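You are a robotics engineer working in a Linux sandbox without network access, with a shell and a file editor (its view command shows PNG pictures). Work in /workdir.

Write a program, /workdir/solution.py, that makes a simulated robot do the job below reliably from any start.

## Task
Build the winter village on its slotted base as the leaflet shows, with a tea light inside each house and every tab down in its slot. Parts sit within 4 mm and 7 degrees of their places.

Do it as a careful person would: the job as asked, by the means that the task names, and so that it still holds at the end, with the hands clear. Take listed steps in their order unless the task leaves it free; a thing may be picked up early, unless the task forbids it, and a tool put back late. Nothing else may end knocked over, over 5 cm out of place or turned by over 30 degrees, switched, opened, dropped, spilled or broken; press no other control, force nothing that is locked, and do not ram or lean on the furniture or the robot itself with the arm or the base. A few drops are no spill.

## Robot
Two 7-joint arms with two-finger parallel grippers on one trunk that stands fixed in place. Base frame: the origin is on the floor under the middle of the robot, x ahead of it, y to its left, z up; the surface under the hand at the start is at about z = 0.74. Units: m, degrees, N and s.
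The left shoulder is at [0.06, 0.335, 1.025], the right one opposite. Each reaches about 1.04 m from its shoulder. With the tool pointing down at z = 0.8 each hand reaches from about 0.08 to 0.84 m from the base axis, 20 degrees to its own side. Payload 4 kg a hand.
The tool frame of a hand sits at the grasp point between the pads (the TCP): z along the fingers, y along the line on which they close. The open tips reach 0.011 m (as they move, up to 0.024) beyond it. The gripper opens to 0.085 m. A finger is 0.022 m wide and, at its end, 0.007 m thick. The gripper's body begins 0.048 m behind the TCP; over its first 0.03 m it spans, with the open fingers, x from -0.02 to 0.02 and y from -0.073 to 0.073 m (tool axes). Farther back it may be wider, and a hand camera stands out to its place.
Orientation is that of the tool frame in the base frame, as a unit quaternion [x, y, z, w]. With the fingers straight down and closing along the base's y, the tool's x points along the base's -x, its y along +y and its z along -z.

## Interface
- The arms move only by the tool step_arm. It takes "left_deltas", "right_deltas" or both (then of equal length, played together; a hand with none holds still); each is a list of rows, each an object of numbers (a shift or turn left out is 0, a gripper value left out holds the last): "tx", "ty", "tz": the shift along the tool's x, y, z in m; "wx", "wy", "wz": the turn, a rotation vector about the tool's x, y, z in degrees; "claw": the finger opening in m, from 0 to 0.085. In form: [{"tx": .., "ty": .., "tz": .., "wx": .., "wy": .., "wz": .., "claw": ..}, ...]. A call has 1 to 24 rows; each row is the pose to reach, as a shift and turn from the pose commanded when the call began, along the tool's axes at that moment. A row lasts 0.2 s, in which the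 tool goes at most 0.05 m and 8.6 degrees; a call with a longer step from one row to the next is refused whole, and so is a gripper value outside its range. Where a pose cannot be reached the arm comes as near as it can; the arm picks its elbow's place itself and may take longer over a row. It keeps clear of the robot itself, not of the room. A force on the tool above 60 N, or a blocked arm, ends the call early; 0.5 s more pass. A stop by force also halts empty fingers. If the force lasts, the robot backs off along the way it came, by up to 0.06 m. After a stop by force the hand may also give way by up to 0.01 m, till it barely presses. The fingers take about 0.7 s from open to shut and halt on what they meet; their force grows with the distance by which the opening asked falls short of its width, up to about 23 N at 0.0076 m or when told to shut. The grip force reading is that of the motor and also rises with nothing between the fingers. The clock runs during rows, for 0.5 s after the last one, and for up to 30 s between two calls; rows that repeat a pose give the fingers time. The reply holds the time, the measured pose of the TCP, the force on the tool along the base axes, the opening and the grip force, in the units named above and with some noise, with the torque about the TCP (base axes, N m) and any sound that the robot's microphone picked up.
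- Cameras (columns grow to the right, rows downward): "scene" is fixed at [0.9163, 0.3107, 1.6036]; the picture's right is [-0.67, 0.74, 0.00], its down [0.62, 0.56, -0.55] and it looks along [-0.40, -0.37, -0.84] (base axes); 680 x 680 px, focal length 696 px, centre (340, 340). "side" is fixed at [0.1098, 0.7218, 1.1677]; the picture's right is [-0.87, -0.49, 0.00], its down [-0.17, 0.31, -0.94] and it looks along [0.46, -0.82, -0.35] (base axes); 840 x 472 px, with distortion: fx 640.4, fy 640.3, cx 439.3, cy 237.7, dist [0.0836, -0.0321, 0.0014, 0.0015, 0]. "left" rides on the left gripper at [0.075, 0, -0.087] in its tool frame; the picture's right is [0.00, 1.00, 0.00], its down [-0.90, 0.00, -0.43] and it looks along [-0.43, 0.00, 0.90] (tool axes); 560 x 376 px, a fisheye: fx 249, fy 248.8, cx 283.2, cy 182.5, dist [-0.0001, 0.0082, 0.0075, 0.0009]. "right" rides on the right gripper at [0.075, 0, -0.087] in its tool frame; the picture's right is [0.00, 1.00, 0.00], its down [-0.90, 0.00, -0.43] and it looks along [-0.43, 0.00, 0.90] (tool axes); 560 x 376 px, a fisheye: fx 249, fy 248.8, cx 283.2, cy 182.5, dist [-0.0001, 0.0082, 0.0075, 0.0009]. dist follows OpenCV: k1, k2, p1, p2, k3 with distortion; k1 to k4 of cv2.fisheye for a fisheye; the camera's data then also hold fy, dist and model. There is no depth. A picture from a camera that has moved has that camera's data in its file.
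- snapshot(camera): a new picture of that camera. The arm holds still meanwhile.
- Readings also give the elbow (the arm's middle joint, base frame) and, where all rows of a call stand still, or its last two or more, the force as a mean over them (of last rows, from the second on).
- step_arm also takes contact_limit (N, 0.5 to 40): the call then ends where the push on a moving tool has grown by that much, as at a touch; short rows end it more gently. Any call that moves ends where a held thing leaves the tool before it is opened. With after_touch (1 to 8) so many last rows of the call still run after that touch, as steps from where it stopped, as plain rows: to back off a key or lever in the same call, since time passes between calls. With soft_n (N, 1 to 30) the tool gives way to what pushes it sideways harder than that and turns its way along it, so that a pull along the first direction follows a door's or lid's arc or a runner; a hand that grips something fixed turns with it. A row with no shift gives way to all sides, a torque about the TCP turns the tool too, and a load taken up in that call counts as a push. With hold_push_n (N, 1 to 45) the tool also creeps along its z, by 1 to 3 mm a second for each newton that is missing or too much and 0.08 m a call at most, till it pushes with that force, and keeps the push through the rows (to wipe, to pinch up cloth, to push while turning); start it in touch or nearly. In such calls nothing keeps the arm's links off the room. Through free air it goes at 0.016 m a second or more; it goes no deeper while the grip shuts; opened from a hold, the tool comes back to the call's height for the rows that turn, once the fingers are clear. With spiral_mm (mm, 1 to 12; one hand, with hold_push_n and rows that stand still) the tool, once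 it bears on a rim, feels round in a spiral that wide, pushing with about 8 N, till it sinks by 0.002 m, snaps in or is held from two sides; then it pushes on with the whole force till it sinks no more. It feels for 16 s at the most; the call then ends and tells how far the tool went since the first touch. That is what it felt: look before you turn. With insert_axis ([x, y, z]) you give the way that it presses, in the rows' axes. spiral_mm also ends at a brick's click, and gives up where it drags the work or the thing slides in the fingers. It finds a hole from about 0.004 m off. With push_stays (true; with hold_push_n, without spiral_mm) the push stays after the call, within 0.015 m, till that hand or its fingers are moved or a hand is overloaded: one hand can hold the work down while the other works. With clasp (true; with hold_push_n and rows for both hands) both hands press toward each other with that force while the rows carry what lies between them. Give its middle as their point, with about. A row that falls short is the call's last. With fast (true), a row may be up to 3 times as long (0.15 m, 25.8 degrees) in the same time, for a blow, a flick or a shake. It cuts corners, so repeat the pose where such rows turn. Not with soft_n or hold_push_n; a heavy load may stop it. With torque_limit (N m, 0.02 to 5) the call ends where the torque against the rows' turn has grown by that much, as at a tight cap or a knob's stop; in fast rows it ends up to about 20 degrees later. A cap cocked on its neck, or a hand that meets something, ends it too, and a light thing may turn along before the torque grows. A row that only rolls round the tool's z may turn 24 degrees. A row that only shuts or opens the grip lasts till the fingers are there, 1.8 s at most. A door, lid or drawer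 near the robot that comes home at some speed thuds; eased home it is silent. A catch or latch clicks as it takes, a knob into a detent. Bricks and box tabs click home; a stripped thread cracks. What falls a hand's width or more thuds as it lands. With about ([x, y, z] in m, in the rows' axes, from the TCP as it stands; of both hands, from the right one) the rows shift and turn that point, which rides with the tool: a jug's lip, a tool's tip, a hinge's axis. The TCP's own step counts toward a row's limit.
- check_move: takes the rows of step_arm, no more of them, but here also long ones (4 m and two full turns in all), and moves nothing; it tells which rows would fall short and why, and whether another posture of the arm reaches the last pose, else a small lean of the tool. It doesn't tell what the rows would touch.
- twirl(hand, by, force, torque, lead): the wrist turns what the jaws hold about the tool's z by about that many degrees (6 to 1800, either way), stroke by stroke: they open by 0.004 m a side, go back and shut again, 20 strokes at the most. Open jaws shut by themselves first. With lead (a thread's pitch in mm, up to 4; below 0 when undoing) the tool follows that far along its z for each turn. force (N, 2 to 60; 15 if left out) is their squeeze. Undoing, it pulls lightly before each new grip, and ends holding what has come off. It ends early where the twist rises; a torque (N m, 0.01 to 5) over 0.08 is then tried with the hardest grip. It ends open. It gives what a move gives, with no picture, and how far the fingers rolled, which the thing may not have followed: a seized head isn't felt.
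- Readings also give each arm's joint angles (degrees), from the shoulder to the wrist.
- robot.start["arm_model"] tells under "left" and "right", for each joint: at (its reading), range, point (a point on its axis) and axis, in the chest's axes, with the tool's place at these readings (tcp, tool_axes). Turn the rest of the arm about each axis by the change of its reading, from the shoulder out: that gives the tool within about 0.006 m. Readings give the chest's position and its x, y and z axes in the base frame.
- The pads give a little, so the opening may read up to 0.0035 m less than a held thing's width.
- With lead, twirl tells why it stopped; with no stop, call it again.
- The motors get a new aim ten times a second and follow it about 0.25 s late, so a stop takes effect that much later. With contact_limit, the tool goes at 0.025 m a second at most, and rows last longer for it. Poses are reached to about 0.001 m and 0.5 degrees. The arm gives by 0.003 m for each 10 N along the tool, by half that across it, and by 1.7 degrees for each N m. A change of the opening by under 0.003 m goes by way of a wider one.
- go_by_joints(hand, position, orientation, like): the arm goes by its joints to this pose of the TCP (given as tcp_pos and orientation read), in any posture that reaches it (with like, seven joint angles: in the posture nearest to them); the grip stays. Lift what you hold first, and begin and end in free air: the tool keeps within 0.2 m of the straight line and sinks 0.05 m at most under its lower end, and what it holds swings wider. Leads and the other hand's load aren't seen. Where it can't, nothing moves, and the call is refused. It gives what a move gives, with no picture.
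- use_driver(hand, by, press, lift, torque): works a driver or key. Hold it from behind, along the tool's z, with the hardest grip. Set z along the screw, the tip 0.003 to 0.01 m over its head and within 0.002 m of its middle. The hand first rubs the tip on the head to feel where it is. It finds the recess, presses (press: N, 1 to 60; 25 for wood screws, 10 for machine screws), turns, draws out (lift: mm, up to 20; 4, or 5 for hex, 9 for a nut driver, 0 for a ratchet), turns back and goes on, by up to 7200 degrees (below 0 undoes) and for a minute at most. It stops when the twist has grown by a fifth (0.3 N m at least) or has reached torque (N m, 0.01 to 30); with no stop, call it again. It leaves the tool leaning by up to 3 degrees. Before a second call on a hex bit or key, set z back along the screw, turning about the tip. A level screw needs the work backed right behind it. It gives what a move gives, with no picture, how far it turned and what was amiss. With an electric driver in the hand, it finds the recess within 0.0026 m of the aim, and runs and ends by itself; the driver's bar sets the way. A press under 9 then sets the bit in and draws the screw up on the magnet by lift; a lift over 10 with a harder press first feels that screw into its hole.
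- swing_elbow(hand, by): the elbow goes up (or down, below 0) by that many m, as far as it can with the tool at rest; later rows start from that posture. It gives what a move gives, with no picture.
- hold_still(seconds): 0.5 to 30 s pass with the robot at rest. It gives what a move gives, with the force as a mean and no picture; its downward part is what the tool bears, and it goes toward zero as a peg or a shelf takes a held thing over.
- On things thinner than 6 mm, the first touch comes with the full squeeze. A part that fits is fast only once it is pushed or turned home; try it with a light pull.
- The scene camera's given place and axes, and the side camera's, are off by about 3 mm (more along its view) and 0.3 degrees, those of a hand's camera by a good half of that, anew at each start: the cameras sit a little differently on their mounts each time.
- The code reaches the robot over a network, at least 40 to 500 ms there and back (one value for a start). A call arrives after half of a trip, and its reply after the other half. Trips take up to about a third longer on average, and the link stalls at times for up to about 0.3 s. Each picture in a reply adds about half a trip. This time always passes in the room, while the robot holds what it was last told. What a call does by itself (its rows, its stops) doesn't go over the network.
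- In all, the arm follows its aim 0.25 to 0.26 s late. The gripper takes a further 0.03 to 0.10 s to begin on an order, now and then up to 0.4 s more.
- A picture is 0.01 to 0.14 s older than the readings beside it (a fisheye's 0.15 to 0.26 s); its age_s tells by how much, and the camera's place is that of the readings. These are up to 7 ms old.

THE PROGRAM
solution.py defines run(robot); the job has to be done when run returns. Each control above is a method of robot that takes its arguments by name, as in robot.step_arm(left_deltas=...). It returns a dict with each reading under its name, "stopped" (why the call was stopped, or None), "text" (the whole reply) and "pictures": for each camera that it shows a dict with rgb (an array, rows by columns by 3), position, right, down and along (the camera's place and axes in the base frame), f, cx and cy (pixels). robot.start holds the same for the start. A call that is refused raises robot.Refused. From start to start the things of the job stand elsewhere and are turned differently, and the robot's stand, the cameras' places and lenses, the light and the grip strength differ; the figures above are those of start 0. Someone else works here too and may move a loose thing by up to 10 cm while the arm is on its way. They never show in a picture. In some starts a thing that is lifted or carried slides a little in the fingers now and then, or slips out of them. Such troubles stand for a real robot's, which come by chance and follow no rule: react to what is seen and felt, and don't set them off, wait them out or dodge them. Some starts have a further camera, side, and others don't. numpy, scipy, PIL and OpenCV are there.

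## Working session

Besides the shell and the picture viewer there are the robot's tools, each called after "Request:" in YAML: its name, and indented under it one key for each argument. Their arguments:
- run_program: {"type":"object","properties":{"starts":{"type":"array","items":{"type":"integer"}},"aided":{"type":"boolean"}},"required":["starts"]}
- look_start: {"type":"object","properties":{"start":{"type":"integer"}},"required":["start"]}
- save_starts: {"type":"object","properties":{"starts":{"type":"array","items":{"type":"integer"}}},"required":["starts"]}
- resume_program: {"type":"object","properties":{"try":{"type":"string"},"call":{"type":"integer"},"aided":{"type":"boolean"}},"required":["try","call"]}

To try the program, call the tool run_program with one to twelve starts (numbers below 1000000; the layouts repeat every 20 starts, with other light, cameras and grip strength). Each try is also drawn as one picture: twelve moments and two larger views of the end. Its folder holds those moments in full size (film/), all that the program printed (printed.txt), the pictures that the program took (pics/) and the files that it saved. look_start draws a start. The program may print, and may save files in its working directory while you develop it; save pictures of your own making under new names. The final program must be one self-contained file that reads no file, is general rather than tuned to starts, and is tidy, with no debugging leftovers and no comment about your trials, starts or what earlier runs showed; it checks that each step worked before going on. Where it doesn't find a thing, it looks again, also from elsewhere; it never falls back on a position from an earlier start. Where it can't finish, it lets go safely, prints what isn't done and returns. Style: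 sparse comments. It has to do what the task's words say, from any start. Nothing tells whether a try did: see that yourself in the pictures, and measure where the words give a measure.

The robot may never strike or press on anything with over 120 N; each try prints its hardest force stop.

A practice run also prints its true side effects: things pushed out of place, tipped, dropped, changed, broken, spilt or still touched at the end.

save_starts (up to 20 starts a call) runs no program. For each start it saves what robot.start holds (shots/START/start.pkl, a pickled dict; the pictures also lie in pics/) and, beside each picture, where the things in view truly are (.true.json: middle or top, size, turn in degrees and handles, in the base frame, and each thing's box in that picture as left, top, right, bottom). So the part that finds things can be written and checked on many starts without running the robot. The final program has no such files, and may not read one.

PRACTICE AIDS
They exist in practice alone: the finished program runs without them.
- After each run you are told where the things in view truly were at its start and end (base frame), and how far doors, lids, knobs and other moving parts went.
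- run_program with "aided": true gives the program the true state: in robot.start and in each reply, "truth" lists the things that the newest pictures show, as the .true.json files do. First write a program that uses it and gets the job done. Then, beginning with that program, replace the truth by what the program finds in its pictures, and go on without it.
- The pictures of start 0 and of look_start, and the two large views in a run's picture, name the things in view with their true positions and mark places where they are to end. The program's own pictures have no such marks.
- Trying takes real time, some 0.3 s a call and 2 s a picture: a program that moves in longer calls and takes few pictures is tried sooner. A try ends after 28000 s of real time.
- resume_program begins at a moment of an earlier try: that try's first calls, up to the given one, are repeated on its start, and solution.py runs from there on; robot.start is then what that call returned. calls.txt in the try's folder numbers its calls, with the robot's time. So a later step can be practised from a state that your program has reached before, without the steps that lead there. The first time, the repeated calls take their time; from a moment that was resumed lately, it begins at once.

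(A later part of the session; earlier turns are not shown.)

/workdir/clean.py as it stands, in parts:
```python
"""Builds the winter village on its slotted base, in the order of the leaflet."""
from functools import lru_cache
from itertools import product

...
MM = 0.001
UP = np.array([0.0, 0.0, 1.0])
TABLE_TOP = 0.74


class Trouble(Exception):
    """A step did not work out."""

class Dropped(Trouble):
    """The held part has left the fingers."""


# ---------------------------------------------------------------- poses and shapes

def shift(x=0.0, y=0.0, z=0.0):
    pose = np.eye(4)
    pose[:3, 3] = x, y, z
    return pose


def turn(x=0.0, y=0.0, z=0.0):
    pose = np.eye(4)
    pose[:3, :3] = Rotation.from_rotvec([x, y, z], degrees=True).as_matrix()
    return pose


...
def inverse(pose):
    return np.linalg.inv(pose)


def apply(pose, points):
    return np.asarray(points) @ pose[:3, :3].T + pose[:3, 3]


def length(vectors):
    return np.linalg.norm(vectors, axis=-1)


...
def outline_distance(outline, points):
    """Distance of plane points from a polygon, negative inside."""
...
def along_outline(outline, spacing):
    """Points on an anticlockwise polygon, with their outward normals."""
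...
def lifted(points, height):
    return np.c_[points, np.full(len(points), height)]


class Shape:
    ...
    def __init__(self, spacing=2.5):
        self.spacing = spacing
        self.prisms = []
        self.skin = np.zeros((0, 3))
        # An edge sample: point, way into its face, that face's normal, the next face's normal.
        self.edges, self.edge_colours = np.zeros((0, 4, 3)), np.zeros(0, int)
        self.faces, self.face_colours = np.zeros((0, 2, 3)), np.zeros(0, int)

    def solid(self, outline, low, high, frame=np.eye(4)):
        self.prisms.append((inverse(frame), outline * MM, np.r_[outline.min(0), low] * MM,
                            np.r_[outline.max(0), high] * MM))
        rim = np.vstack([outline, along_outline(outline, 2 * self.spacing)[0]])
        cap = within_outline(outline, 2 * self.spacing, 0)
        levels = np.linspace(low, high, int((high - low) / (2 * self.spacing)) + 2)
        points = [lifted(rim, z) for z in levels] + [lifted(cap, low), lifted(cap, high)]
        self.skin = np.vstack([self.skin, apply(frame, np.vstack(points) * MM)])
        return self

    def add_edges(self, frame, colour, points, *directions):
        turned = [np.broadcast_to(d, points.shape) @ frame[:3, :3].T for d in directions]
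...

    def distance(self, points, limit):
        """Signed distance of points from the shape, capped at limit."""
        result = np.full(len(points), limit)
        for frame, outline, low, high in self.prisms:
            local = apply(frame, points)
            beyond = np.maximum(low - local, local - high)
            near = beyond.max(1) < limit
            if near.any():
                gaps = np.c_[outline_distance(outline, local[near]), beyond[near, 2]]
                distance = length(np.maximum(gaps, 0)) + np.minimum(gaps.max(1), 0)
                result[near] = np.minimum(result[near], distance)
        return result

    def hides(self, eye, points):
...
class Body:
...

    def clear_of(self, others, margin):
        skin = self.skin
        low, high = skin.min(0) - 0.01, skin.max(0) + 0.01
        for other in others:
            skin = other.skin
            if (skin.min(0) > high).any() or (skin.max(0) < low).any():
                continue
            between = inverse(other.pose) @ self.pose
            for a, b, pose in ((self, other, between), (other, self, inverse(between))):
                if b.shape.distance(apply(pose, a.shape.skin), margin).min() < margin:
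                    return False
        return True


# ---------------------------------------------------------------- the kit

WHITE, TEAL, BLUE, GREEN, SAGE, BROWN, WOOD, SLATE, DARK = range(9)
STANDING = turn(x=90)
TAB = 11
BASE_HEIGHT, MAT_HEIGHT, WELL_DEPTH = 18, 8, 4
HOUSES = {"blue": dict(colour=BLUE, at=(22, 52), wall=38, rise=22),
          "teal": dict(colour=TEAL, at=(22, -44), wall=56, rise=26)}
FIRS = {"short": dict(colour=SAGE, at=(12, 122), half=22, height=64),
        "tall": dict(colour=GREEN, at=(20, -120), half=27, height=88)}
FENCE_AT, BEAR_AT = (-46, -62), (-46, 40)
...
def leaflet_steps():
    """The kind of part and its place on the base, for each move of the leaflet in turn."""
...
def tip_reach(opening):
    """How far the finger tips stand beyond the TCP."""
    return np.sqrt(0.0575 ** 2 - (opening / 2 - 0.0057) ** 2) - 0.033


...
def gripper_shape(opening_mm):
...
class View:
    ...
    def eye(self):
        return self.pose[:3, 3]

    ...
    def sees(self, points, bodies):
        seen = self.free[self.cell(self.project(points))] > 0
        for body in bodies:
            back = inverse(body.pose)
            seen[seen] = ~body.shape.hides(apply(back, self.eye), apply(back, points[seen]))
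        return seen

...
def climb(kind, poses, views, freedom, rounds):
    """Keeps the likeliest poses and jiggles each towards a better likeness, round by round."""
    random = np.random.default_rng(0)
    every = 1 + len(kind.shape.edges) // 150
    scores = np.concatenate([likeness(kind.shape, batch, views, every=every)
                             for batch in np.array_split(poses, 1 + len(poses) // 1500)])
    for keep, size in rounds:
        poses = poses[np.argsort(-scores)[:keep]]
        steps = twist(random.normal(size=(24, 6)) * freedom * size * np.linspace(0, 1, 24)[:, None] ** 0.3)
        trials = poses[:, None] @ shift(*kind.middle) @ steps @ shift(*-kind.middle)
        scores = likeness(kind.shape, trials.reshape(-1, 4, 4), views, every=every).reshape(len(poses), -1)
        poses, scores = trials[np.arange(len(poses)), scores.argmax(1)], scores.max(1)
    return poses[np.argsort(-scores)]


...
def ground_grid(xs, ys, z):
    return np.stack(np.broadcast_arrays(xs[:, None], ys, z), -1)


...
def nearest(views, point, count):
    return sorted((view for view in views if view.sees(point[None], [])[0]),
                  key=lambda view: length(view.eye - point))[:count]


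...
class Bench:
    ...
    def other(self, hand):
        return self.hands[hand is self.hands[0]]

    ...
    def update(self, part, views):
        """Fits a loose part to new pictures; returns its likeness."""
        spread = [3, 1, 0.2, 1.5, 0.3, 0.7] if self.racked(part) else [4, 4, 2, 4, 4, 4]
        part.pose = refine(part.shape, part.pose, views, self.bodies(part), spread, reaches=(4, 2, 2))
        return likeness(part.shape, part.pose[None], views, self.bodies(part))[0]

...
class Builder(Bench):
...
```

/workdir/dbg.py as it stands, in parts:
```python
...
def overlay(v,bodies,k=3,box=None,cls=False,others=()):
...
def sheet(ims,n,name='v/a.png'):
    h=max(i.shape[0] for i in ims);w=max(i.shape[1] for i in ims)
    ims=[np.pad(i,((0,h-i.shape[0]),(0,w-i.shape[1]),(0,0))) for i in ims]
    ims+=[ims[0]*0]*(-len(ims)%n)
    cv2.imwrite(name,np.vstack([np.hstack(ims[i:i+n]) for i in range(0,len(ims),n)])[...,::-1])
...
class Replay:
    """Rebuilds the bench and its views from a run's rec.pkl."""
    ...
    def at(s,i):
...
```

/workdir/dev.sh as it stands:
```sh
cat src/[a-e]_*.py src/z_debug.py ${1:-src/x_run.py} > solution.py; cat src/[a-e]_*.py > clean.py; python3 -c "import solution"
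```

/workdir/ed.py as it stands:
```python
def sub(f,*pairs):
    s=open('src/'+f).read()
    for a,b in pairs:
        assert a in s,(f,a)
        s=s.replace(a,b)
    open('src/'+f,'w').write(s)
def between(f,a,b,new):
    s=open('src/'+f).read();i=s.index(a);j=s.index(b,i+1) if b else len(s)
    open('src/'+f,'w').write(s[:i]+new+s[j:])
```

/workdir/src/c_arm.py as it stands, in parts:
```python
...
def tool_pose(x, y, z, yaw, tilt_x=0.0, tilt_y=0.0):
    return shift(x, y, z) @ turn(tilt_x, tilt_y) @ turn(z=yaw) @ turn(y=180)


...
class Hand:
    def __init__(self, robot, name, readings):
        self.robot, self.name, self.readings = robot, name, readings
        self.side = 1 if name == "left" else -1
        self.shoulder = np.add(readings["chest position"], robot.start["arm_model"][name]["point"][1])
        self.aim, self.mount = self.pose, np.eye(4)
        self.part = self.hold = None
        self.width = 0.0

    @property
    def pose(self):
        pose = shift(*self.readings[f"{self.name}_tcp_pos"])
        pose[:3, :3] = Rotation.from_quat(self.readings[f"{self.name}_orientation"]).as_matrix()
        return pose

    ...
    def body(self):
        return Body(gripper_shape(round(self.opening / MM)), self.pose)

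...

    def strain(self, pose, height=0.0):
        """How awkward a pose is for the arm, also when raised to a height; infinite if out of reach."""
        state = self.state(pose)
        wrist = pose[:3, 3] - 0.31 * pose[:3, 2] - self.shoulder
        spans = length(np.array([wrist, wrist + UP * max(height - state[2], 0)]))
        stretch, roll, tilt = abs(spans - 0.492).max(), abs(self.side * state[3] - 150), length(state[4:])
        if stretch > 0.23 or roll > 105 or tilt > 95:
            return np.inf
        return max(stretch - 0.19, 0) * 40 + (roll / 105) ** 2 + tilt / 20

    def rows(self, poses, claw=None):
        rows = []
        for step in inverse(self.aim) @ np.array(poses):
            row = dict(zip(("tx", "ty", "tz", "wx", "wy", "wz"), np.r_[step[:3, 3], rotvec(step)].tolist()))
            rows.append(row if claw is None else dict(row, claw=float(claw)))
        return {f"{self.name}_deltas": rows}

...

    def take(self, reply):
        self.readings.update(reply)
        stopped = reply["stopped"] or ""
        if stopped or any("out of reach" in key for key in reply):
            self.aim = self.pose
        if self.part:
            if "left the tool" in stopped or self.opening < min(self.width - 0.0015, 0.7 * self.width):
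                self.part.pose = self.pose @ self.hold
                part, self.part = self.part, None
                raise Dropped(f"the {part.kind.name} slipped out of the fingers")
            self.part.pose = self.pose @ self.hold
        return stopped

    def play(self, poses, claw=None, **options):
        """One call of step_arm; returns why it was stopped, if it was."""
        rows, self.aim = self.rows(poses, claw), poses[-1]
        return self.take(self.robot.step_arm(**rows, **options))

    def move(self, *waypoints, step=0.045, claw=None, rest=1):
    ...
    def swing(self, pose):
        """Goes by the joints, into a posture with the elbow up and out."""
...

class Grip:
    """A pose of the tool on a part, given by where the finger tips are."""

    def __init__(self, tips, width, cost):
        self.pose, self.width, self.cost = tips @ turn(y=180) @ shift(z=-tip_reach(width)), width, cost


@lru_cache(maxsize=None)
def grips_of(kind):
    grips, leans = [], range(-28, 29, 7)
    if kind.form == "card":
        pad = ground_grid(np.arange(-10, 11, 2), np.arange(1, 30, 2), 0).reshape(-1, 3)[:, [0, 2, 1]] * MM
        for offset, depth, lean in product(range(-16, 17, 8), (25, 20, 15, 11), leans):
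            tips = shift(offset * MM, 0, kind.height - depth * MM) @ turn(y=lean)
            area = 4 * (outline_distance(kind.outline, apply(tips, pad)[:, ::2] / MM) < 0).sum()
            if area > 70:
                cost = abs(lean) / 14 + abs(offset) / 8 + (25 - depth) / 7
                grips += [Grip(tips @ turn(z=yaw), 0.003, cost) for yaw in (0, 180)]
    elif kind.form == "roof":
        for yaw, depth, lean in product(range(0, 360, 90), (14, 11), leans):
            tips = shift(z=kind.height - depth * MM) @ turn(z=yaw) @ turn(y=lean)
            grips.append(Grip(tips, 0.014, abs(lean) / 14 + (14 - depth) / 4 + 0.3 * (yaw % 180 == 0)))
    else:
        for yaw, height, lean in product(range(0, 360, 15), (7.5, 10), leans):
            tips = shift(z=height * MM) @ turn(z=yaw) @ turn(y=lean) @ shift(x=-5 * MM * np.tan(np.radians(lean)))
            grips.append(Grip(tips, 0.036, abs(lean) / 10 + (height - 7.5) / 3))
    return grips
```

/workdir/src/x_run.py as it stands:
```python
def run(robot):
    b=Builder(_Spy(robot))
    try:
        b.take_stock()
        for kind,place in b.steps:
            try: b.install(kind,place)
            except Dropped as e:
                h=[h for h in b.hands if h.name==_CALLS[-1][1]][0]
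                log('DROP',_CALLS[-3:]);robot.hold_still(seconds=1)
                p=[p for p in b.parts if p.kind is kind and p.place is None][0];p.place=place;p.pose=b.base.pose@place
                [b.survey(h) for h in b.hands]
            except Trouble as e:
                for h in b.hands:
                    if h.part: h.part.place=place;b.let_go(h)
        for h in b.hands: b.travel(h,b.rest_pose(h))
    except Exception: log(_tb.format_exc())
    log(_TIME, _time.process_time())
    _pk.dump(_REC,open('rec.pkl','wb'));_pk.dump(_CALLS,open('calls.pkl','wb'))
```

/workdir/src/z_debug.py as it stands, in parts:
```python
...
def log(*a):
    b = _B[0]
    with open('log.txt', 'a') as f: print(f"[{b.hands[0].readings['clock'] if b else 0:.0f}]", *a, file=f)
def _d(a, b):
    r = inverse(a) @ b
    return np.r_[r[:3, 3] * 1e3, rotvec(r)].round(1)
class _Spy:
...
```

```bash
cd /workdir && cat > t2.py <<'E'
from dbg import *
ims=[]
for run,rng,c in (('011_start8',range(41,49),(0.531,0.141,0.759)),('011_start8',range(56,64),(0.512,-0.381,0.759)),('011_start2',range(24,32),(0.524,-0.23,0.755))):
    R=Replay(run); vs=[R.at(i) for i in rng]
    for v in nearest(vs,np.array(c),3): ims.append(overlay(v,[],3,(c,60)))
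    for i in rng:
        for t in R.rec[i]['truth']:
            if 'centre' in t and length(np.array(t['centre'])-c)<0.01: last=t
    print(last)
sheet(ims,3)
E
python3 t2.py; cat runs/011_start8/printed.txt | head -20; ./lg 011_start8 'DROP' 3 1500
```

```text
{'name': 'blue gable wall', 'centre': [0.53, 0.141, 0.759], 'size': [0.056, 0.003, 0.071], 'yaw': -60.0, 'tilt': 90, 'foot_top_z': [0.758, 0.761]}
{'name': 'teal gable wall', 'centre': [0.512, -0.381, 0.759], 'size': [0.056, 0.003, 0.093], 'yaw': -90.0, 'tilt': 90, 'foot_top_z': [0.758, 0.761]}
{'name': 'blue side wall', 'centre': [0.524, -0.23, 0.755], 'size': [0.043, 0.003, 0.048], 'yaw': -90.0, 'tilt': 105, 'foot_top_z': [0.748, 0.763]}
[393] DROP [(224, 'left', 389.0, [0.5626, 0.1604, 0.8177], 0.0027, [3.4, 48.3, -26.2, 82.6, 21.8, 56.7, 55.3], None, ['<module>', 'run', 'install', 'pick', 'grasp', 'play']), (225, 'left', 390.9, [0.5625, 0.1608, 0.8328], 0.0027, [3.2, 47.1, -26.6, 81.9, 21.2, 58.7, 55.8], None, ['<module>', 'run', 'install', 'pick', 'move', 'play']), (227, 'left', 393.2, [0.5534, 0.1479, 0.9258], 0.0, [4.3, 39.8, -27.6, 76.4, 16.7, 70.2, 52.4], 'stopped in row 8 (left hand): the held thing left the tool; the commanded pose is now the measured one', ['install', 'inspect', 'go', 'travel', 'move', 'play'])]
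[541] DROP [(315, 'right', 536.5, [0.565, -0.38, 0.8402], 0.0029, [-22.1, 44.6, -28.6, 86.3, 23.5, 58.1, 76.9], None, ['<module>', 'run', 'install', 'pick', 'grasp', 'play']), (316, 'right', 538.4, [0.5648, -0.3802, 0.8554], 0.0029, [-22.4, 43.3, -29.1, 85.6, 22.8, 59.9, 77.4], None, ['<module>', 'run', 'install', 'pick', 'move', 'play']), (318, 'right', 541.2, [0.5328, -0.3157, 0.9605], 0.0, [-16.9, 31.2, -29.6, 85.2, 15.6, 69.9, 56.8], 'stopped in row 10 (right hand): the held thing left the tool; the commanded pose is now the measured one', ['install', 'inspect', 'go', 'travel', 'move', 'play'])]
```

View /workdir/v/a.png

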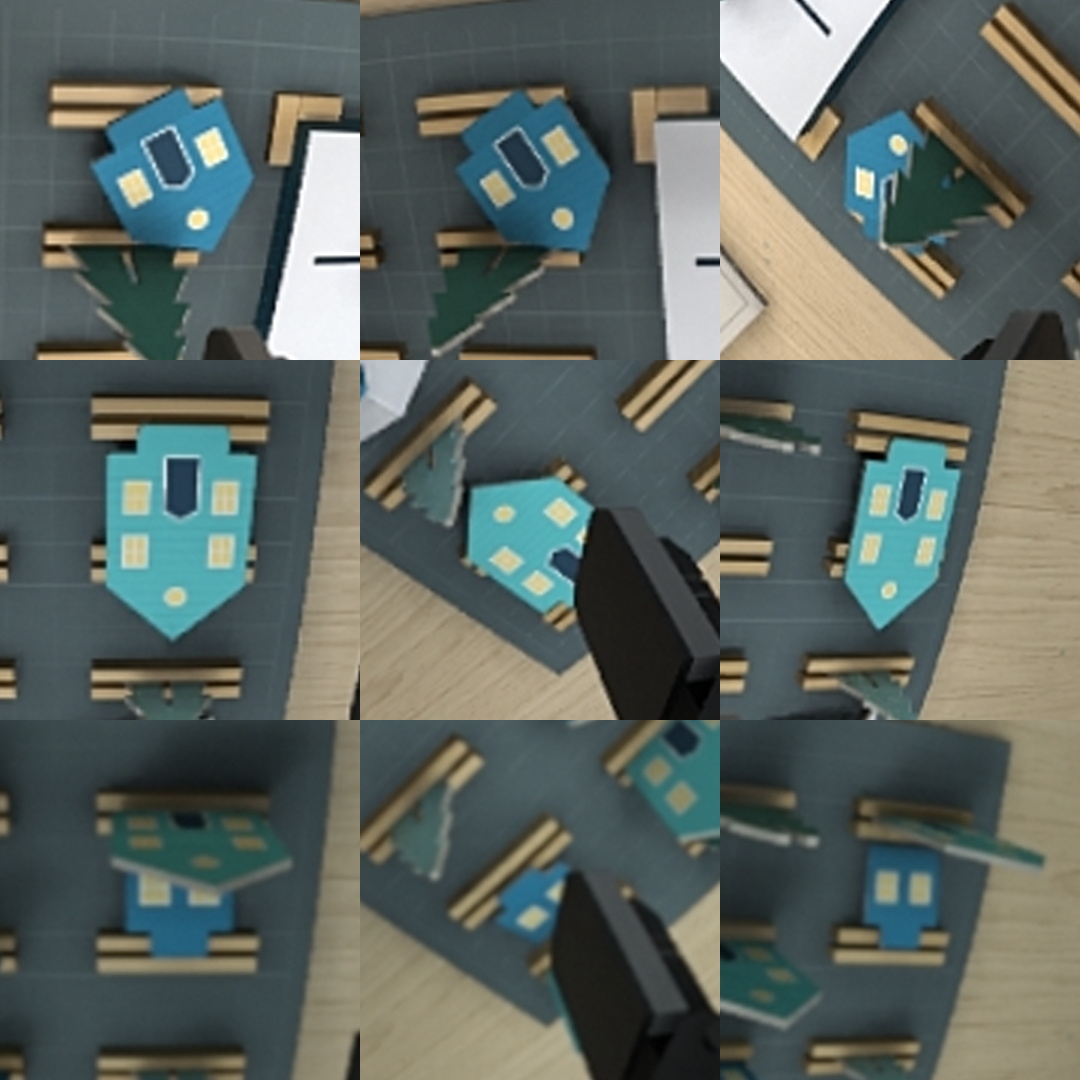

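```bash
cd /workdir && cat > src/x_test.py <<'E'
def gap(a,b):
    between=inverse(b.pose)@a.pose
    return min(b.shape.distance(apply(between,a.shape.skin),0.08).min(),a.shape.distance(apply(inverse(between),b.shape.skin),0.08).min())*1e3
def run(robot):
    b=Builder(_Spy(robot));L,R=b.hands
    try:
        for h in b.hands: h.swing(tool_pose(0.42,0.36*h.side,1.06,90*h.side))
        for name,g,gy,gt,gw,ry,rt,rw in (('card',L,90,45,.043,180,45,.02),('cardR',R,90,45,.056,180,45,.02),('card270',L,265,45,.028,180,45,.014),('light',L,90,70,.036,180,70,.05),('light180',R,90,90,.036,180,90,.05),('face',L,90,60,.003,90,60,.02)):
            r=b.other(g);c=np.array([0.42,0,0.97])
            G=tool_pose(*c,gy*g.side,-gt*g.side)@shift(z=-tip_reach(gw))
            T=tool_pose(*c,ry*r.side,-rt*r.side)@shift(z=-tip_reach(rw))
            try:
                g.move(G,claw=gw,rest=3); r.move(T@shift(z=-0.08),claw=rw,rest=3)
                log(name,g.readings[g.name+'_joint angles'],r.readings[r.name+'_joint angles'])
                for d in (50,40,30,24,18,12,6,0,-6):
                    P=T@shift(z=-d*MM)
                    want=gap(g.body,Body(r.body.shape,P))
                    if want<3: break
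                    rows=r.rows([P]*3);r.aim=P
                    rep=b.robot.step_arm(**rows);r.take(rep)
                    log('  d',d,'want %.1f got %.1f'%(want,gap(g.body,r.body)),_d(P,r.pose),_d(G,g.pose))
                    if r.aim is not P: break
                robot.snapshot(camera='scene')
                r.move(T@shift(z=-0.1))
            except Trouble as e: log('T',e)
            for h in (r,g): h.move(tool_pose(0.42,0.3*h.side,1.0,90*h.side))
    except Exception: log(_tb.format_exc())
E
sh dev.sh src/x_test.py; ./lg 011_start2 'check_move|REFUSED|TROUBLE|swing|PLAN tea' 14 330; grep -n -B1 -A8 'PLAN teal gable' runs/011_start37/log.txt | cut -c1-170 | head -24
```

```text
[5]   swing left [-43.1, 11.8, -46.4, 94.6, 8.7, 77.4, 85.5]
[9]   swing right [-41.9, 11.5, -44.9, 94.7, 8.4, 77.1, 85.6]
[96] PLAN tea light call 50 left cost 0.0 [  0.34   0.31   0.78 154.93   0.14   0.21] [150.13  -0.01   0.  ] 0.017 0.1s
[157] PLAN tea light call 82 right cost 0.0 [   0.15    0.08    0.78 -147.63   -0.4   -33.44] [-165.04   -0.01    0.  ] 0.017 0.1s
[162]   check_move 85 {'right hand would fall short': "row 3 (row 3: the arm would meet the robot's body; short by 0.119 m and 14.0 degrees; another posture of the arm reaches the last pose)"}
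[164] REFUSED 87 go_by_joints it found no way there; nothing moved
[164] TROUBLE in swing call 87 : the right arm cannot get there: it found no way there; nothing moved
[182] TROUBLE in inspect call 98 : the blue side wall slipped out of the fingers
[275] PLAN teal side wall call 151 left cost 0.0 [ 0.44  0.31  0.81 90.26 -0.02  2.27] [180.01  -0.01   0.  ] 0.017 0.1s
[324] PLAN teal side wall call 178 left cost 0.0 [ 0.44  0.41  0.81 90.21 -0.04  2.83] [180.05  -0.01   0.  ] 0.017 0.1s
[480] PLAN teal gable wall call 262 right cost 0.0 [  0.5   -0.13   0.84 -89.58  -0.06   1.85] [-90.03  -0.01   0.  ] 0.017 0.1s
[535] PLAN teal gable wall call 291 right cost 0.0 [  0.56  -0.23   0.84 -89.73  -0.03   2.02] [-89.82  -0.01   0.  ] 0.017 0.1s
[630] PLAN teal roof call 344 left cost 0.3 [  0.35   0.16   0.81 142.06   0.88  -0.03] [90.2  -0.01  0.  ] 0.017 0.0s
[1017] {'go_by_joints': array([2.  , 4.09]), 'check_move': array([132.  ,  46.68]), 'step_arm': array([335.  , 719.77]), 'snapshot': array([81.  , 83.27])} 21.08236115
45-[566]   feel True [ 0.4 -0.5 13.6 -0.1  0.2  0. ] -> [ 0.3 -0.5 -0.4 -0.1  0.2  0. ] [-0.9, -0.4, 0.6]
46:[570] PLAN teal gable wall call 285 right cost 0.0 [  0.6   -0.18   0.84 -89.8   -0.01   1.76] [-89.94   0.01   0.  ] 0.017 0.1s
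47-[574]   update teal gable wall 0.78 [-0.1  0.3 -0.   1.2  0.   0. ] truth-est [ 0.47 -0.48 -0.61] tilt 3/3
48-[600]   inspect [-0.3  0.1 -0.6  0.   0.2 -0. ] op 0.0028 [0.81 0.82]
49-[612]   base [ 0.1  0.2  0.   0.   0.  -0. ]
50-[622]   feel True [-0.3 -0.1 12.2 -0.1 -0.   0. ] -> [ 0.4 -0.8 13.8 -0.1 -0.7  0. ] [-0.4, -0.3, 0.5]
51-[625]   wiggle [ 1.  -0.7  4.2 -0.4 -0.5  0. ] [-0.5, 0.4, 7.8]
52-[642]   spiral 17.1s [ 1.9 -1.7  3.5  0.  -0.8 -0.8] [-1.4, -1.6, 8.9]
53-[644]   base [ 0.1 -0.5  0.   0.   0.  -0.2]
54-[655]   feel True [-0.1  0.1 12.8  0.1  0.4  0.2] -> [-0.2 -0.3  3.7 -0.   0.4  0.2] [-0.1, 0.2, 1.0]
--
61-[696] TROUBLE in seat call 335 : the teal gable wall does not go into its place
62:[701] PLAN teal gable wall call 337 right cost 0.0 [  0.66  -0.28   0.84 -89.79   0.02   1.98] [-89.98   0.01   0.  ] 0.017 0.1s
63-[705]   update teal gable wall 0.76 [ 0.2  0.5  0.   3.4 -0.   0. ] truth-est [-0.22 -0.55 -0.99] tilt 6/5
64-[727]   inspect [-0.1  0.2 -0.2 -0.  -0.  -0. ] op 0.0028 [0.79 0.8 ]
65-[740]   base [ 0.3 -0.2  0.   0.   0.  -0. ]
66-[748]   feel True [-0.3 -0.2 12.7 -0.2  0.2 -0.2] -> [ 0.1  0.1 -0.4 -0.2  0.2 -0.2] [0.0, 0.2, 1.2]
67-[753] PLAN blue roof call 363 right cost 0.5 [   0.41   -0.21    0.81 -149.59    3.46   -6.31] [-179.85    0.03   -7.  ] 0.017 0.1s
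68-[761]   update blue roof 0.91 [ 0.1 -0.4  0.2  1.  -0.2  0.2] truth-est [-0.56 -0.47 -1.48] tilt 0/1
69-[782]   inspect [ 0.1  0.9 -0.1  0.1  0.  -0. ] op 0.0143 [0.83 0.84]
70-[794]   base [ 0.7 -0.4  0.   0.   0.  -0.1]
```

Request:
run_program:
  starts: [5]
  aided: true

```text
start 5: the program ran to its end; ended at 190 s after 89 calls; force stops 0; side effects: none; picture: runs/012_start5/film.png
truly, at the start (base frame, m): blue gable wall middle [0.561, 0.31, 0.783], turned -90.0 degrees; blue side wall middle [0.501, -0.23, 0.772], turned -90.0 degrees; blue gable wall middle [0.442, -0.13, 0.783], turned -90.0 degrees; blue side wall middle [0.561, 0.41, 0.772], turned -90.0 degrees; blue chimney roof middle [0.292, -0.021, 0.771], turned 121.0 degrees; battery tea light middle [0.309, -0.143, 0.764], turned -40.0 degrees; teal gable wall middle [0.502, -0.13, 0.794], turned -90.0 degrees; teal side wall middle [0.441, 0.31, 0.781], turned -90.0 degrees; teal gable wall middle [0.562, -0.23, 0.794], turned -90.0 degrees; teal side wall middle [0.441, 0.41, 0.781], turned -90.0 degrees; teal chimney roof middle [0.326, 0.159, 0.774], turned 67.0 degrees; battery tea light middle [0.283, 0.301, 0.764], turned -77.0 degrees; tall fir foot middle [0.562, -0.13, 0.788], turned -90.0 degrees; tall fir crown middle [0.5, 0.31, 0.792], turned -90.0 degrees; short fir foot middle [0.501, 0.41, 0.778], turned -90.0 degrees; short fir crown middle [0.44, -0.23, 0.78], turned -90.0 degrees
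truly, at the end (base frame, m): blue gable wall middle [0.561, 0.31, 0.783], turned -90.0 degrees; blue side wall middle [0.501, -0.23, 0.772], turned -90.0 degrees; blue gable wall middle [0.442, -0.13, 0.783], turned -90.0 degrees; blue side wall middle [0.561, 0.41, 0.772], turned -90.0 degrees; blue chimney roof middle [0.292, -0.021, 0.771], turned 121.0 degrees; battery tea light middle [0.309, -0.143, 0.764], turned -40.0 degrees; teal gable wall middle [0.502, -0.13, 0.794], turned -90.0 degrees; teal side wall middle [0.441, 0.31, 0.781], turned -90.0 degrees; teal gable wall middle [0.562, -0.23, 0.794], turned -90.0 degrees; teal side wall middle [0.441, 0.41, 0.781], turned -90.0 degrees; teal chimney roof middle [0.326, 0.159, 0.774], turned 67.0 degrees; battery tea light middle [0.283, 0.301, 0.764], turned -77.0 degrees; tall fir foot middle [0.562, -0.13, 0.788], turned -90.0 degrees; tall fir crown middle [0.5, 0.31, 0.792], turned -90.0 degrees; short fir foot middle [0.501, 0.41, 0.778], turned -90.0 degrees; short fir crown middle [0.44, -0.23, 0.78], turned -90.0 degrees
```

```bash
cd /workdir && ./lg 012_start5 . 80 260
```

```text
[4]   swing left [-40.3, 11.3, -42.7, 94.6, 7.8, 77.3, 86.6]
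[8]   swing right [-42.6, 11.7, -45.6, 94.7, 8.6, 77.3, 85.6]
[16] card [-26.2, 32.8, -59.2, 111.9, -24.4, 32.1, 85.3] [-26.8, 18.3, -41.4, 108.3, -40.5, 54.5, 11.1]
[18]   d 50 want 39.6 got 41.1 [-0.1 -1.1 -1.4  0.  -0.1  0. ] [ 0.6  0.   0.2 -0.1 -0.1 -0.1]
[19]   d 40 want 30.2 got 30.1 [-2.5 -0.4 -0.7  0.  -0.1  0. ] [ 0.7  0.   0.2 -0.1 -0.1 -0.1]
[20]   d 30 want 21.0 got 20.4 [-1.3 -0.6  0.   0.  -0.1  0.1] [ 0.8  0.   0.3 -0.1 -0.1 -0.1]
[22]   d 24 want 16.1 got 16.2 [-0.2 -0.3 -0.2  0.  -0.1  0.1] [ 0.8  0.1  0.3 -0.1 -0.1 -0.1]
[23]   d 18 want 12.2 got 12.5 [ 0.1  0.5 -0.4  0.  -0.1  0. ] [ 0.7  0.   0.2 -0.1 -0.1 -0.1]
[24]   d 12 want 10.5 got 10.3 [ 0.2  0.5 -0.2  0.  -0.1  0. ] [ 0.8  0.   0.3 -0.1 -0.1 -0.1]
[26]   d 6 want 10.5 got 10.2 [-0.3 -0.4 -0.8  0.  -0.1  0.1] [ 0.8  0.   0.3 -0.1 -0.1 -0.1]
[27]   d 0 want 10.5 got 10.4 [ 0.   0.  -1.1  0.  -0.1  0. ] [ 0.8  0.1  0.3 -0.1 -0.1 -0.1]
[28]   d -6 want 10.4 got 10.2 [ 0.2 -0.7 -0.2  0.  -0.1  0.1] [ 0.8  0.1  0.3 -0.1 -0.1 -0.1]
[46] cardR [-27.3, 35.2, -62.6, 111.9, -18.9, 30.4, 80.3] [-24.5, 17.3, -38.2, 108.5, -41.6, 55.5, 12.0]
[47]   d 50 want 41.6 got 42.6 [-0.3 -0.3 -0.9  0.1 -0.1 -0.1] [ 0.6 -0.7  1.8  0.2  0.   0.1]
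[48]   d 40 want 32.7 got 33.9 [-0.5  0.6 -1.1  0.1 -0.1 -0. ] [ 0.6 -0.8  1.8  0.2  0.   0.1]
[50]   d 30 want 24.5 got 24.7 [-0.6 -0.8  0.2  0.1 -0.2 -0.2] [ 0.7 -0.8  1.9  0.2  0.   0.1]
[51]   d 24 want 20.4 got 20.9 [-0.6 -0.3 -0.   0.1 -0.2 -0.2] [ 0.6 -0.8  1.8  0.2  0.   0.1]
[52]   d 18 want 17.4 got 16.6 [ 1.  -1.1 -0.4  0.1 -0.2 -0.2] [ 0.7 -0.8  1.9  0.2  0.   0.1]
[54]   d 12 want 16.2 got 15.8 [ 0.5 -1.1 -0.9  0.1 -0.2 -0.2] [ 0.7 -0.8  1.9  0.2  0.   0.1]
[55]   d 6 want 16.2 got 16.1 [ 0.2 -0.7 -0.3  0.1 -0.1 -0. ] [ 0.7 -0.7  1.9  0.2  0.   0.1]
[56]   d 0 want 16.3 got 15.5 [ 0.7 -0.8 -1.1  0.1 -0.2 -0.2] [ 0.6 -0.8  1.8  0.2  0.   0.1]
[57]   d -6 want 16.2 got 15.0 [ 1.2  0.2  0.3  0.2 -0.1 -0. ] [ 0.7 -0.8  1.9  0.2  0.   0.1]
[80] card270 [-4.5, 22.1, -24.8, 112.6, -51.5, 44.6, -65.2] [-27.3, 18.5, -42.3, 108.4, -40.1, 54.1, 10.9]
[82]   d 50 want 38.3 got 39.3 [ 0.9 -0.7 -1.2  0.1 -0.1  0. ] [ 0.4 -0.  -0.5  0.   0.   0.2]
[83]   d 40 want 28.2 got 30.3 [-0.8 -1.1 -2.1  0.1 -0.1  0. ] [ 0.3 -0.  -0.4  0.   0.   0.2]
[84]   d 30 want 18.2 got 20.1 [-0.6 -0.2 -1.7  0.1  0.   0. ] [ 0.4 -0.  -0.5  0.   0.   0.2]
[85]   d 24 want 12.3 got 14.2 [-0.6 -0.8 -1.9  0.1 -0.1  0. ] [ 0.3 -0.  -0.4  0.   0.   0.2]
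[87]   d 18 want 6.4 got 8.1 [-0.3 -1.1 -1.7  0.1 -0.1  0. ] [ 0.3 -0.  -0.4  0.   0.   0.2]
[112] light [-40.4, 61.0, -71.2, 120.8, -41.3, 19.9, 121.3] [-42.3, 41.3, -48.1, 119.9, -57.8, 50.1, 48.2]
[113]   d 50 want 45.3 got 46.5 [ 0.8  0.7 -1.6  0.   0.1 -0.1] [ 1.3 -0.4  0.2 -0.2 -0.2  0.1]
[114]   d 40 want 36.3 got 38.1 [ 0.8  0.1 -2.3  0.   0.   0. ] [ 1.4 -0.5  0.3 -0.2 -0.2  0.1]
[115]   d 30 want 27.8 got 29.0 [-0.3 -0.5 -1.2  0.   0.   0. ] [ 1.3 -0.4  0.2 -0.3 -0.2 -0. ]
[116]   d 24 want 23.4 got 24.4 [ 0.3 -0.  -1.2  0.   0.   0. ] [ 1.3 -0.4  0.2 -0.2 -0.2  0.1]
[118]   d 18 want 19.7 got 20.0 [ 0.   0.2 -0.7  0.   0.1 -0.1] [ 1.3 -0.4  0.4 -0.2 -0.2  0.1]
[119]   d 12 want 16.1 got 16.4 [ 0.  -0.2 -0.3  0.   0.   0. ] [ 1.4 -0.4  0.3 -0.2 -0.2  0.1]
[120]   d 6 want 12.6 got 13.7 [-0.3 -0.6 -0.7  0.   0.1 -0.1] [ 1.4 -0.4  0.3 -0.2 -0.2  0.1]
[122]   d 0 want 9.9 got 10.6 [ 0.6 -0.6 -0.6  0.   0.1 -0.1] [ 1.4 -0.4  0.3 -0.2 -0.2  0.1]
[123]   d -6 want 7.5 got 7.0 [ 1.1  0.1 -0.2  0.   0.1 -0.1] [ 1.3 -0.4  0.2 -0.2 -0.2  0.1]
[145] light180 [-45.1, 91.8, -77.3, 121.5, -29.1, 15.8, 128.5] [-42.0, 63.4, -42.0, 120.2, -63.4, 57.4, 71.5]
[146]   d 50 want 51.6 got 51.5 [ 0.7 -1.1  0.1 -0.1  0.1 -0.1] [ 0.2 -0.4  0.5 -0.1 -0.1 -0.1]
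[147]   d 40 want 42.4 got 42.7 [ 0.1 -1.3 -0.9 -0.   0.1 -0.1] [ 0.2 -0.3  0.7 -0.1 -0.1 -0.1]
[148]   d 30 want 33.1 got 32.7 [ 1.5 -0.3 -0.1 -0.   0.1 -0.1] [ 0.2 -0.3  0.8 -0.1 -0.1 -0.1]
[150]   d 24 want 27.9 got 28.0 [ 1.  -0.4 -0.6 -0.   0.1 -0.1] [ 0.2 -0.3  0.8 -0.2 -0.1 -0.1]
[151]   d 18 want 23.1 got 23.1 [-0.1 -1.2 -0.6 -0.   0.1 -0.1] [ 0.2 -0.3  0.8 -0.1 -0.1 -0.1]
[152]   d 12 want 19.3 got 19.7 [-0.3 -0.1 -0.6 -0.   0.1 -0.1] [ 0.2 -0.3  0.8 -0.1 -0.1 -0.1]
[154]   d 6 want 16.5 got 15.5 [ 1.  -0.2  0.5 -0.   0.1 -0.1] [ 0.2 -0.3  0.8 -0.1 -0.1  0. ]
[155]   d 0 want 15.4 got 15.2 [ 0.1 -0.1  1.  -0.   0.1 -0.1] [ 0.2 -0.3  0.8 -0.1 -0.1 -0.1]
[156]   d -6 want 15.3 got 15.3 [-0.1 -0.1  0.6 -0.   0.1 -0.1] [ 0.2 -0.3  0.8 -0.1 -0.1  0. ]
[175] face [-36.6, 48.1, -67.9, 118.4, -36.0, 23.5, 107.6] [-49.2, 41.0, -67.9, 115.7, -34.6, 40.0, 107.4]
[177]   d 50 want 39.1 got 39.9 [ 1.   0.3 -0.9  0.  -0.1 -0.1] [ 0.9  0.1  1.4 -0.2 -0.2  0.1]
[178]   d 40 want 29.1 got 29.4 [ 0.2  0.7 -0.2  0.  -0.2 -0.2] [ 0.8  0.1  1.3 -0.  -0.2  0.2]
[179]   d 30 want 19.3 got 19.2 [ 0.3 -0.2 -0.1  0.  -0.2 -0.2] [ 0.8  0.1  1.4 -0.2 -0.2  0.2]
[180]   d 24 want 13.2 got 12.9 [ 0.4  0.2  0.3  0.  -0.2 -0.2] [ 0.8  0.1  1.4 -0.  -0.2  0.2]
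[182]   d 18 want 7.3 got 7.6 [-0.5  0.1 -0.3  0.  -0.2 -0.2] [ 0.8  0.1  1.4 -0.  -0.2  0.2]
```

```bash
cd /workdir && cp -r src bak1 && cat > e1.py <<'E'
from ed import *
sub('a_geom.py',
('''from functools import lru_cache
''','''from contextlib import suppress
from functools import lru_cache
'''),
('''class Dropped(Trouble):
    """The held part has left the fingers."""


''',''),
('''TABLE_TOP = 0.74
''','''TABLE_TOP = 0.74
RANDOM = np.random.default_rng(0)
'''),
('''        return True


# ---------------------------------------------------------------- the kit
''','''        return True


def in_sight(eye, points, bodies):
    seen = np.ones(len(points), bool)
    for body in bodies:
        back = inverse(body.pose)
        seen[seen] = ~body.shape.hides(apply(back, eye), apply(back, points[seen]))
    return seen


# ---------------------------------------------------------------- the kit
'''))
between('a_geom.py','    def clear_of(self','        return True','''    def distance(self, points, limit):
        return self.shape.distance(apply(inverse(self.pose), points), limit).min()

    def clear_of(self, others, margin):
        skin = self.skin
        low, high = skin.min(0) - 0.01 - margin, skin.max(0) + 0.01 + margin
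        for other in others:
            theirs = other.skin
            if (theirs.min(0) < high).all() and (theirs.max(0) > low).all():
                if self.distance(theirs, margin) < margin or other.distance(skin, margin) < margin:
                    return False
''')
between('b_vision.py','        for body in bodies:\n            back','        return seen','''        seen[seen] = in_sight(self.eye, points[seen], bodies)
''')
sub('b_vision.py',('''    random = np.random.default_rng(0)
''',''),('random.normal(size=(24','RANDOM.normal(size=(24'))
between('c_arm.py','    def strain','    def rows','''    def strain(self, pose, height=0.0):
        """How awkward a pose is for the arm, also when raised to a height; infinite if out of reach."""
        state = self.state(pose)
        wrist = pose[:3, 3] - 0.31 * pose[:3, 2] - self.shoulder
        spans = length(np.array([wrist, wrist + UP * max(height - state[2], 0)]))
        stretch, tilt = abs(spans - 0.492).max(), length(state[4:])
        roll = abs(self.side * (state[3] - np.degrees(np.arctan2(wrist[1], wrist[0]))) - 165)
        failures = sum(abs(pose - failed).max() < 0.3 and length((pose - failed)[:3, 3]) < 0.04
                       for failed in self.failed)
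        if stretch > 0.23 or roll + 0.7 * tilt > 145 or tilt > 95 or wrist[0] < 0.05 or failures > 2:
            return np.inf
        return max(stretch - 0.19, 0) * 40 + (roll / 105) ** 2 + tilt / 20 + failures ** 2

''')
sub('c_arm.py',('''        self.part = self.hold = None
        self.width = 0.0
''','''        self.part = self.hold = self.mate = None
        self.width, self.failed = 0.0, []
'''))
between('c_arm.py','    def take(self','    def play','''    def take(self, reply):
        self.readings.update(reply)
        stopped = reply["stopped"] or ""
        if stopped or any("out of reach" in key for key in reply):
            self.aim = self.pose
        self.check_load()
        self.mate.check_load()
        return stopped

    def check_load(self):
        if self.part:
            self.part.pose = self.pose @ self.hold
            if self.opening < min(self.width - 0.0015, 0.7 * self.width):
                part, self.part = self.part, None
                raise Trouble(f"the {part.kind.name} slipped out of the fingers")

''')
between('c_arm.py','class Grip:',None,'''class Grip:
    """A pose of the tool on a part. Flush finger tips may touch what the part lies on."""

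    def __init__(self, pose, width, cost=0.0, flush=False):
        self.pose, self.width, self.cost, self.flush = pose, width, cost, flush


def grip_at(tips, width, *details):
    return Grip(tips @ turn(y=180) @ shift(z=-tip_reach(width)), width, *details)


@lru_cache(maxsize=None)
def top_grips(kind):
    """The grips from above by which a part can be set in its place."""
    grips, leans = [], range(-42, 43, 7)
    if kind.form == "card":
        pad = ground_grid(np.arange(-10, 11, 2), np.arange(1, 30, 2), 0).reshape(-1, 3)[:, [0, 2, 1]] * MM
        for offset, depth, lean in product(range(-16, 17, 8), (35, 25, 20, 15, 11), leans):
            tips = shift(offset * MM, 0, kind.height - depth * MM) @ turn(y=lean)
            area = 4 * (outline_distance(kind.outline, apply(tips, pad)[:, ::2] / MM) < 0).sum()
            if area > 70:
                cost = abs(lean) / 14 + abs(offset) / 8 + abs(25 - depth) / 7
                grips += [grip_at(tips @ turn(z=yaw), 0.003, cost) for yaw in (0, 180)]
    elif kind.form == "roof":
        for yaw, depth, lean in product(range(0, 360, 90), (14, 11), leans):
            tips = shift(z=kind.height - depth * MM) @ turn(z=yaw) @ turn(y=lean)
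            grips.append(grip_at(tips, 0.014, abs(lean) / 14 + (14 - depth) / 4 + 0.3 * (yaw % 180 == 0)))
    else:
        for yaw, height, lean in product(range(0, 360, 15), (7.5, 10), leans):
            tips = shift(z=height * MM) @ turn(z=yaw) @ turn(y=lean) @ shift(x=-8 * MM * np.sin(np.radians(lean)))
            grips.append(grip_at(tips, 0.036, abs(lean) / 10 + (height - 7.5) / 3))
    return grips


def pinches(kind, frame, depths):
    """Grips from all round the y of a frame that meet the part on opposite sides."""
    for angle in range(0, 360, 18):
        approach = shift(*kind.middle) @ frame @ turn(y=angle)
        points = apply(inverse(approach), kind.shape.rims) / MM
        for offset in range(-42, 43, 7):
            core, pad, around = (points[abs(points[:, 0] - offset) < half] for half in (8, 11, 13))
            if not len(core) or np.ptp(around[:, 1]) > min(np.ptp(core[:, 1]) + 1, 74):
                continue
            low, high = pad[:, 1].min(), pad[:, 1].max()
            sides = [pad[abs(pad[:, 1] - y) < 0.4, ::2] for y in (low, high)]
            for depth in depths:
                tip = min(side[:, 1].max() for side in sides) - depth
                a, b = (side[side[:, 1] > tip] for side in sides)
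                skew = length(a[:, None] - b).min() / (high - low)
                if skew < 0.12:
                    patch = max(length(np.ptp(side, axis=0)) for side in (a, b))
                    cost = 6 / depth + 6 / (patch + 1) + length(a.mean(0) + b.mean(0)) / 50 + 20 * skew
                    tips = approach @ shift(offset * MM, (low + high) / 2 * MM, tip * MM)
                    yield grip_at(tips, (high - low) * MM, cost, depth < 4)


@lru_cache(maxsize=None)
def other_grips(kind):
    """Grips for taking a part up however it lies, to be passed to the other hand."""
    if kind.form == "card":
        ways = [(np.eye(4), (12, 18))] + [(turn(y=yaw) @ turn(z=90), (3, 6, 11)) for yaw in range(0, 180, 10)]
    elif kind.form == "roof":
        ways = [(turn(z=yaw), (8, 14, 22)) for yaw in (0, 90)]
    else:
        ways = [(turn(z=yaw), (7, 12)) for yaw in np.arange(0, 180, 22.5)]
    return [grip for way in ways for grip in pinches(kind, *way)]
''')
sub('a_geom.py',('''        self.skin = np.zeros((0, 3))
''','''        self.skin = self.rims = np.zeros((0, 3))
'''),('''        self.skin = np.vstack([self.skin, apply(frame, np.vstack(points) * MM)])
''','''        self.skin = np.vstack([self.skin, apply(frame, np.vstack(points) * MM)])
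        rim = np.vstack([outline, along_outline(outline, self.spacing / 2)[0]])
        self.rims = np.vstack([self.rims] + [apply(frame, lifted(rim, z) * MM) for z in levels])
'''))
E
python3 e1.py && cat src/[a-c]_*.py > clean.py && cat > t3.py <<'E'
from clean import *
import time,collections
for k in dict.fromkeys(k for k,_ in leaflet_steps()):
    t=time.time();a=top_grips(k);g=other_grips(k)
    print(k.name,len(a),len(g),'%.1fs'%(time.time()-t),sorted(collections.Counter(round(x.width*1e3) for x in g).items()), 'cost %.1f..%.1f'%(min(x.cost for x in g),max(x.cost for x in g)))
print(len(gripper_shape(20).skin))
E
python3 t3.py
```

```text
tea light 624 1568 0.2s [(6, 96), (36, 1472)] cost 0.8..2.9
blue side wall 650 1978 0.3s [(3, 392), (24, 18), (37, 36), (43, 348), (45, 36), (48, 264), (50, 36), (56, 20), (57, 828)] cost 0.8..5.2
teal side wall 650 2048 0.3s [(3, 464), (24, 18), (43, 462), (44, 24), (45, 36), (55, 36), (57, 36), (66, 264), (68, 72), (70, 84), (73, 552)] cost 0.8..6.5
blue gable wall 590 2682 0.3s [(3, 480), (34, 12), (46, 24), (47, 12), (56, 366), (58, 72), (65, 480), (66, 84), (67, 636), (71, 180), (73, 336)] cost 0.8..5.8
teal gable wall 566 1044 0.2s [(3, 504), (56, 480), (58, 60)] cost 0.8..5.0
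blue roof 104 1122 0.1s [(14, 90), (58, 552), (70, 480)] cost 0.5..6.2
teal roof 104 1128 0.1s [(14, 78), (58, 588), (70, 462)] cost 0.5..8.3
short fir foot 554 1930 0.3s [(3, 400), (28, 18), (29, 30), (37, 120), (38, 60), (44, 150), (45, 192), (53, 36), (57, 84), (61, 204), (62, 12), (63, 624)] cost 0.8..6.3
tall fir foot 574 1076 0.2s [(3, 482), (28, 18), (36, 60), (42, 108), (43, 48), (46, 60), (47, 36), (54, 168), (57, 96)] cost 1.2..6.1
short fir crown 430 1334 0.2s [(3, 416), (29, 6), (37, 12), (38, 42), (44, 138), (45, 120), (51, 60), (64, 180), (66, 36), (67, 24), (68, 300)] cost 0.9..6.4
tall fir crown 432 976 0.2s [(3, 466), (20, 24), (23, 12), (35, 36), (36, 18), (46, 84), (51, 24), (53, 12), (54, 156), (57, 144)] cost 1.1..7.1
fence 650 2556 0.3s [(3, 384), (38, 348), (39, 36), (40, 18), (42, 72), (46, 36), (47, 60), (52, 270), (54, 48), (55, 660), (56, 624)] cost 0.8..6.6
bear 566 2030 0.3s [(3, 392), (20, 18), (27, 72), (36, 246), (37, 312), (38, 36), (49, 36), (55, 36), (59, 246), (61, 276), (62, 360)] cost 1.2..8.6
2628
```

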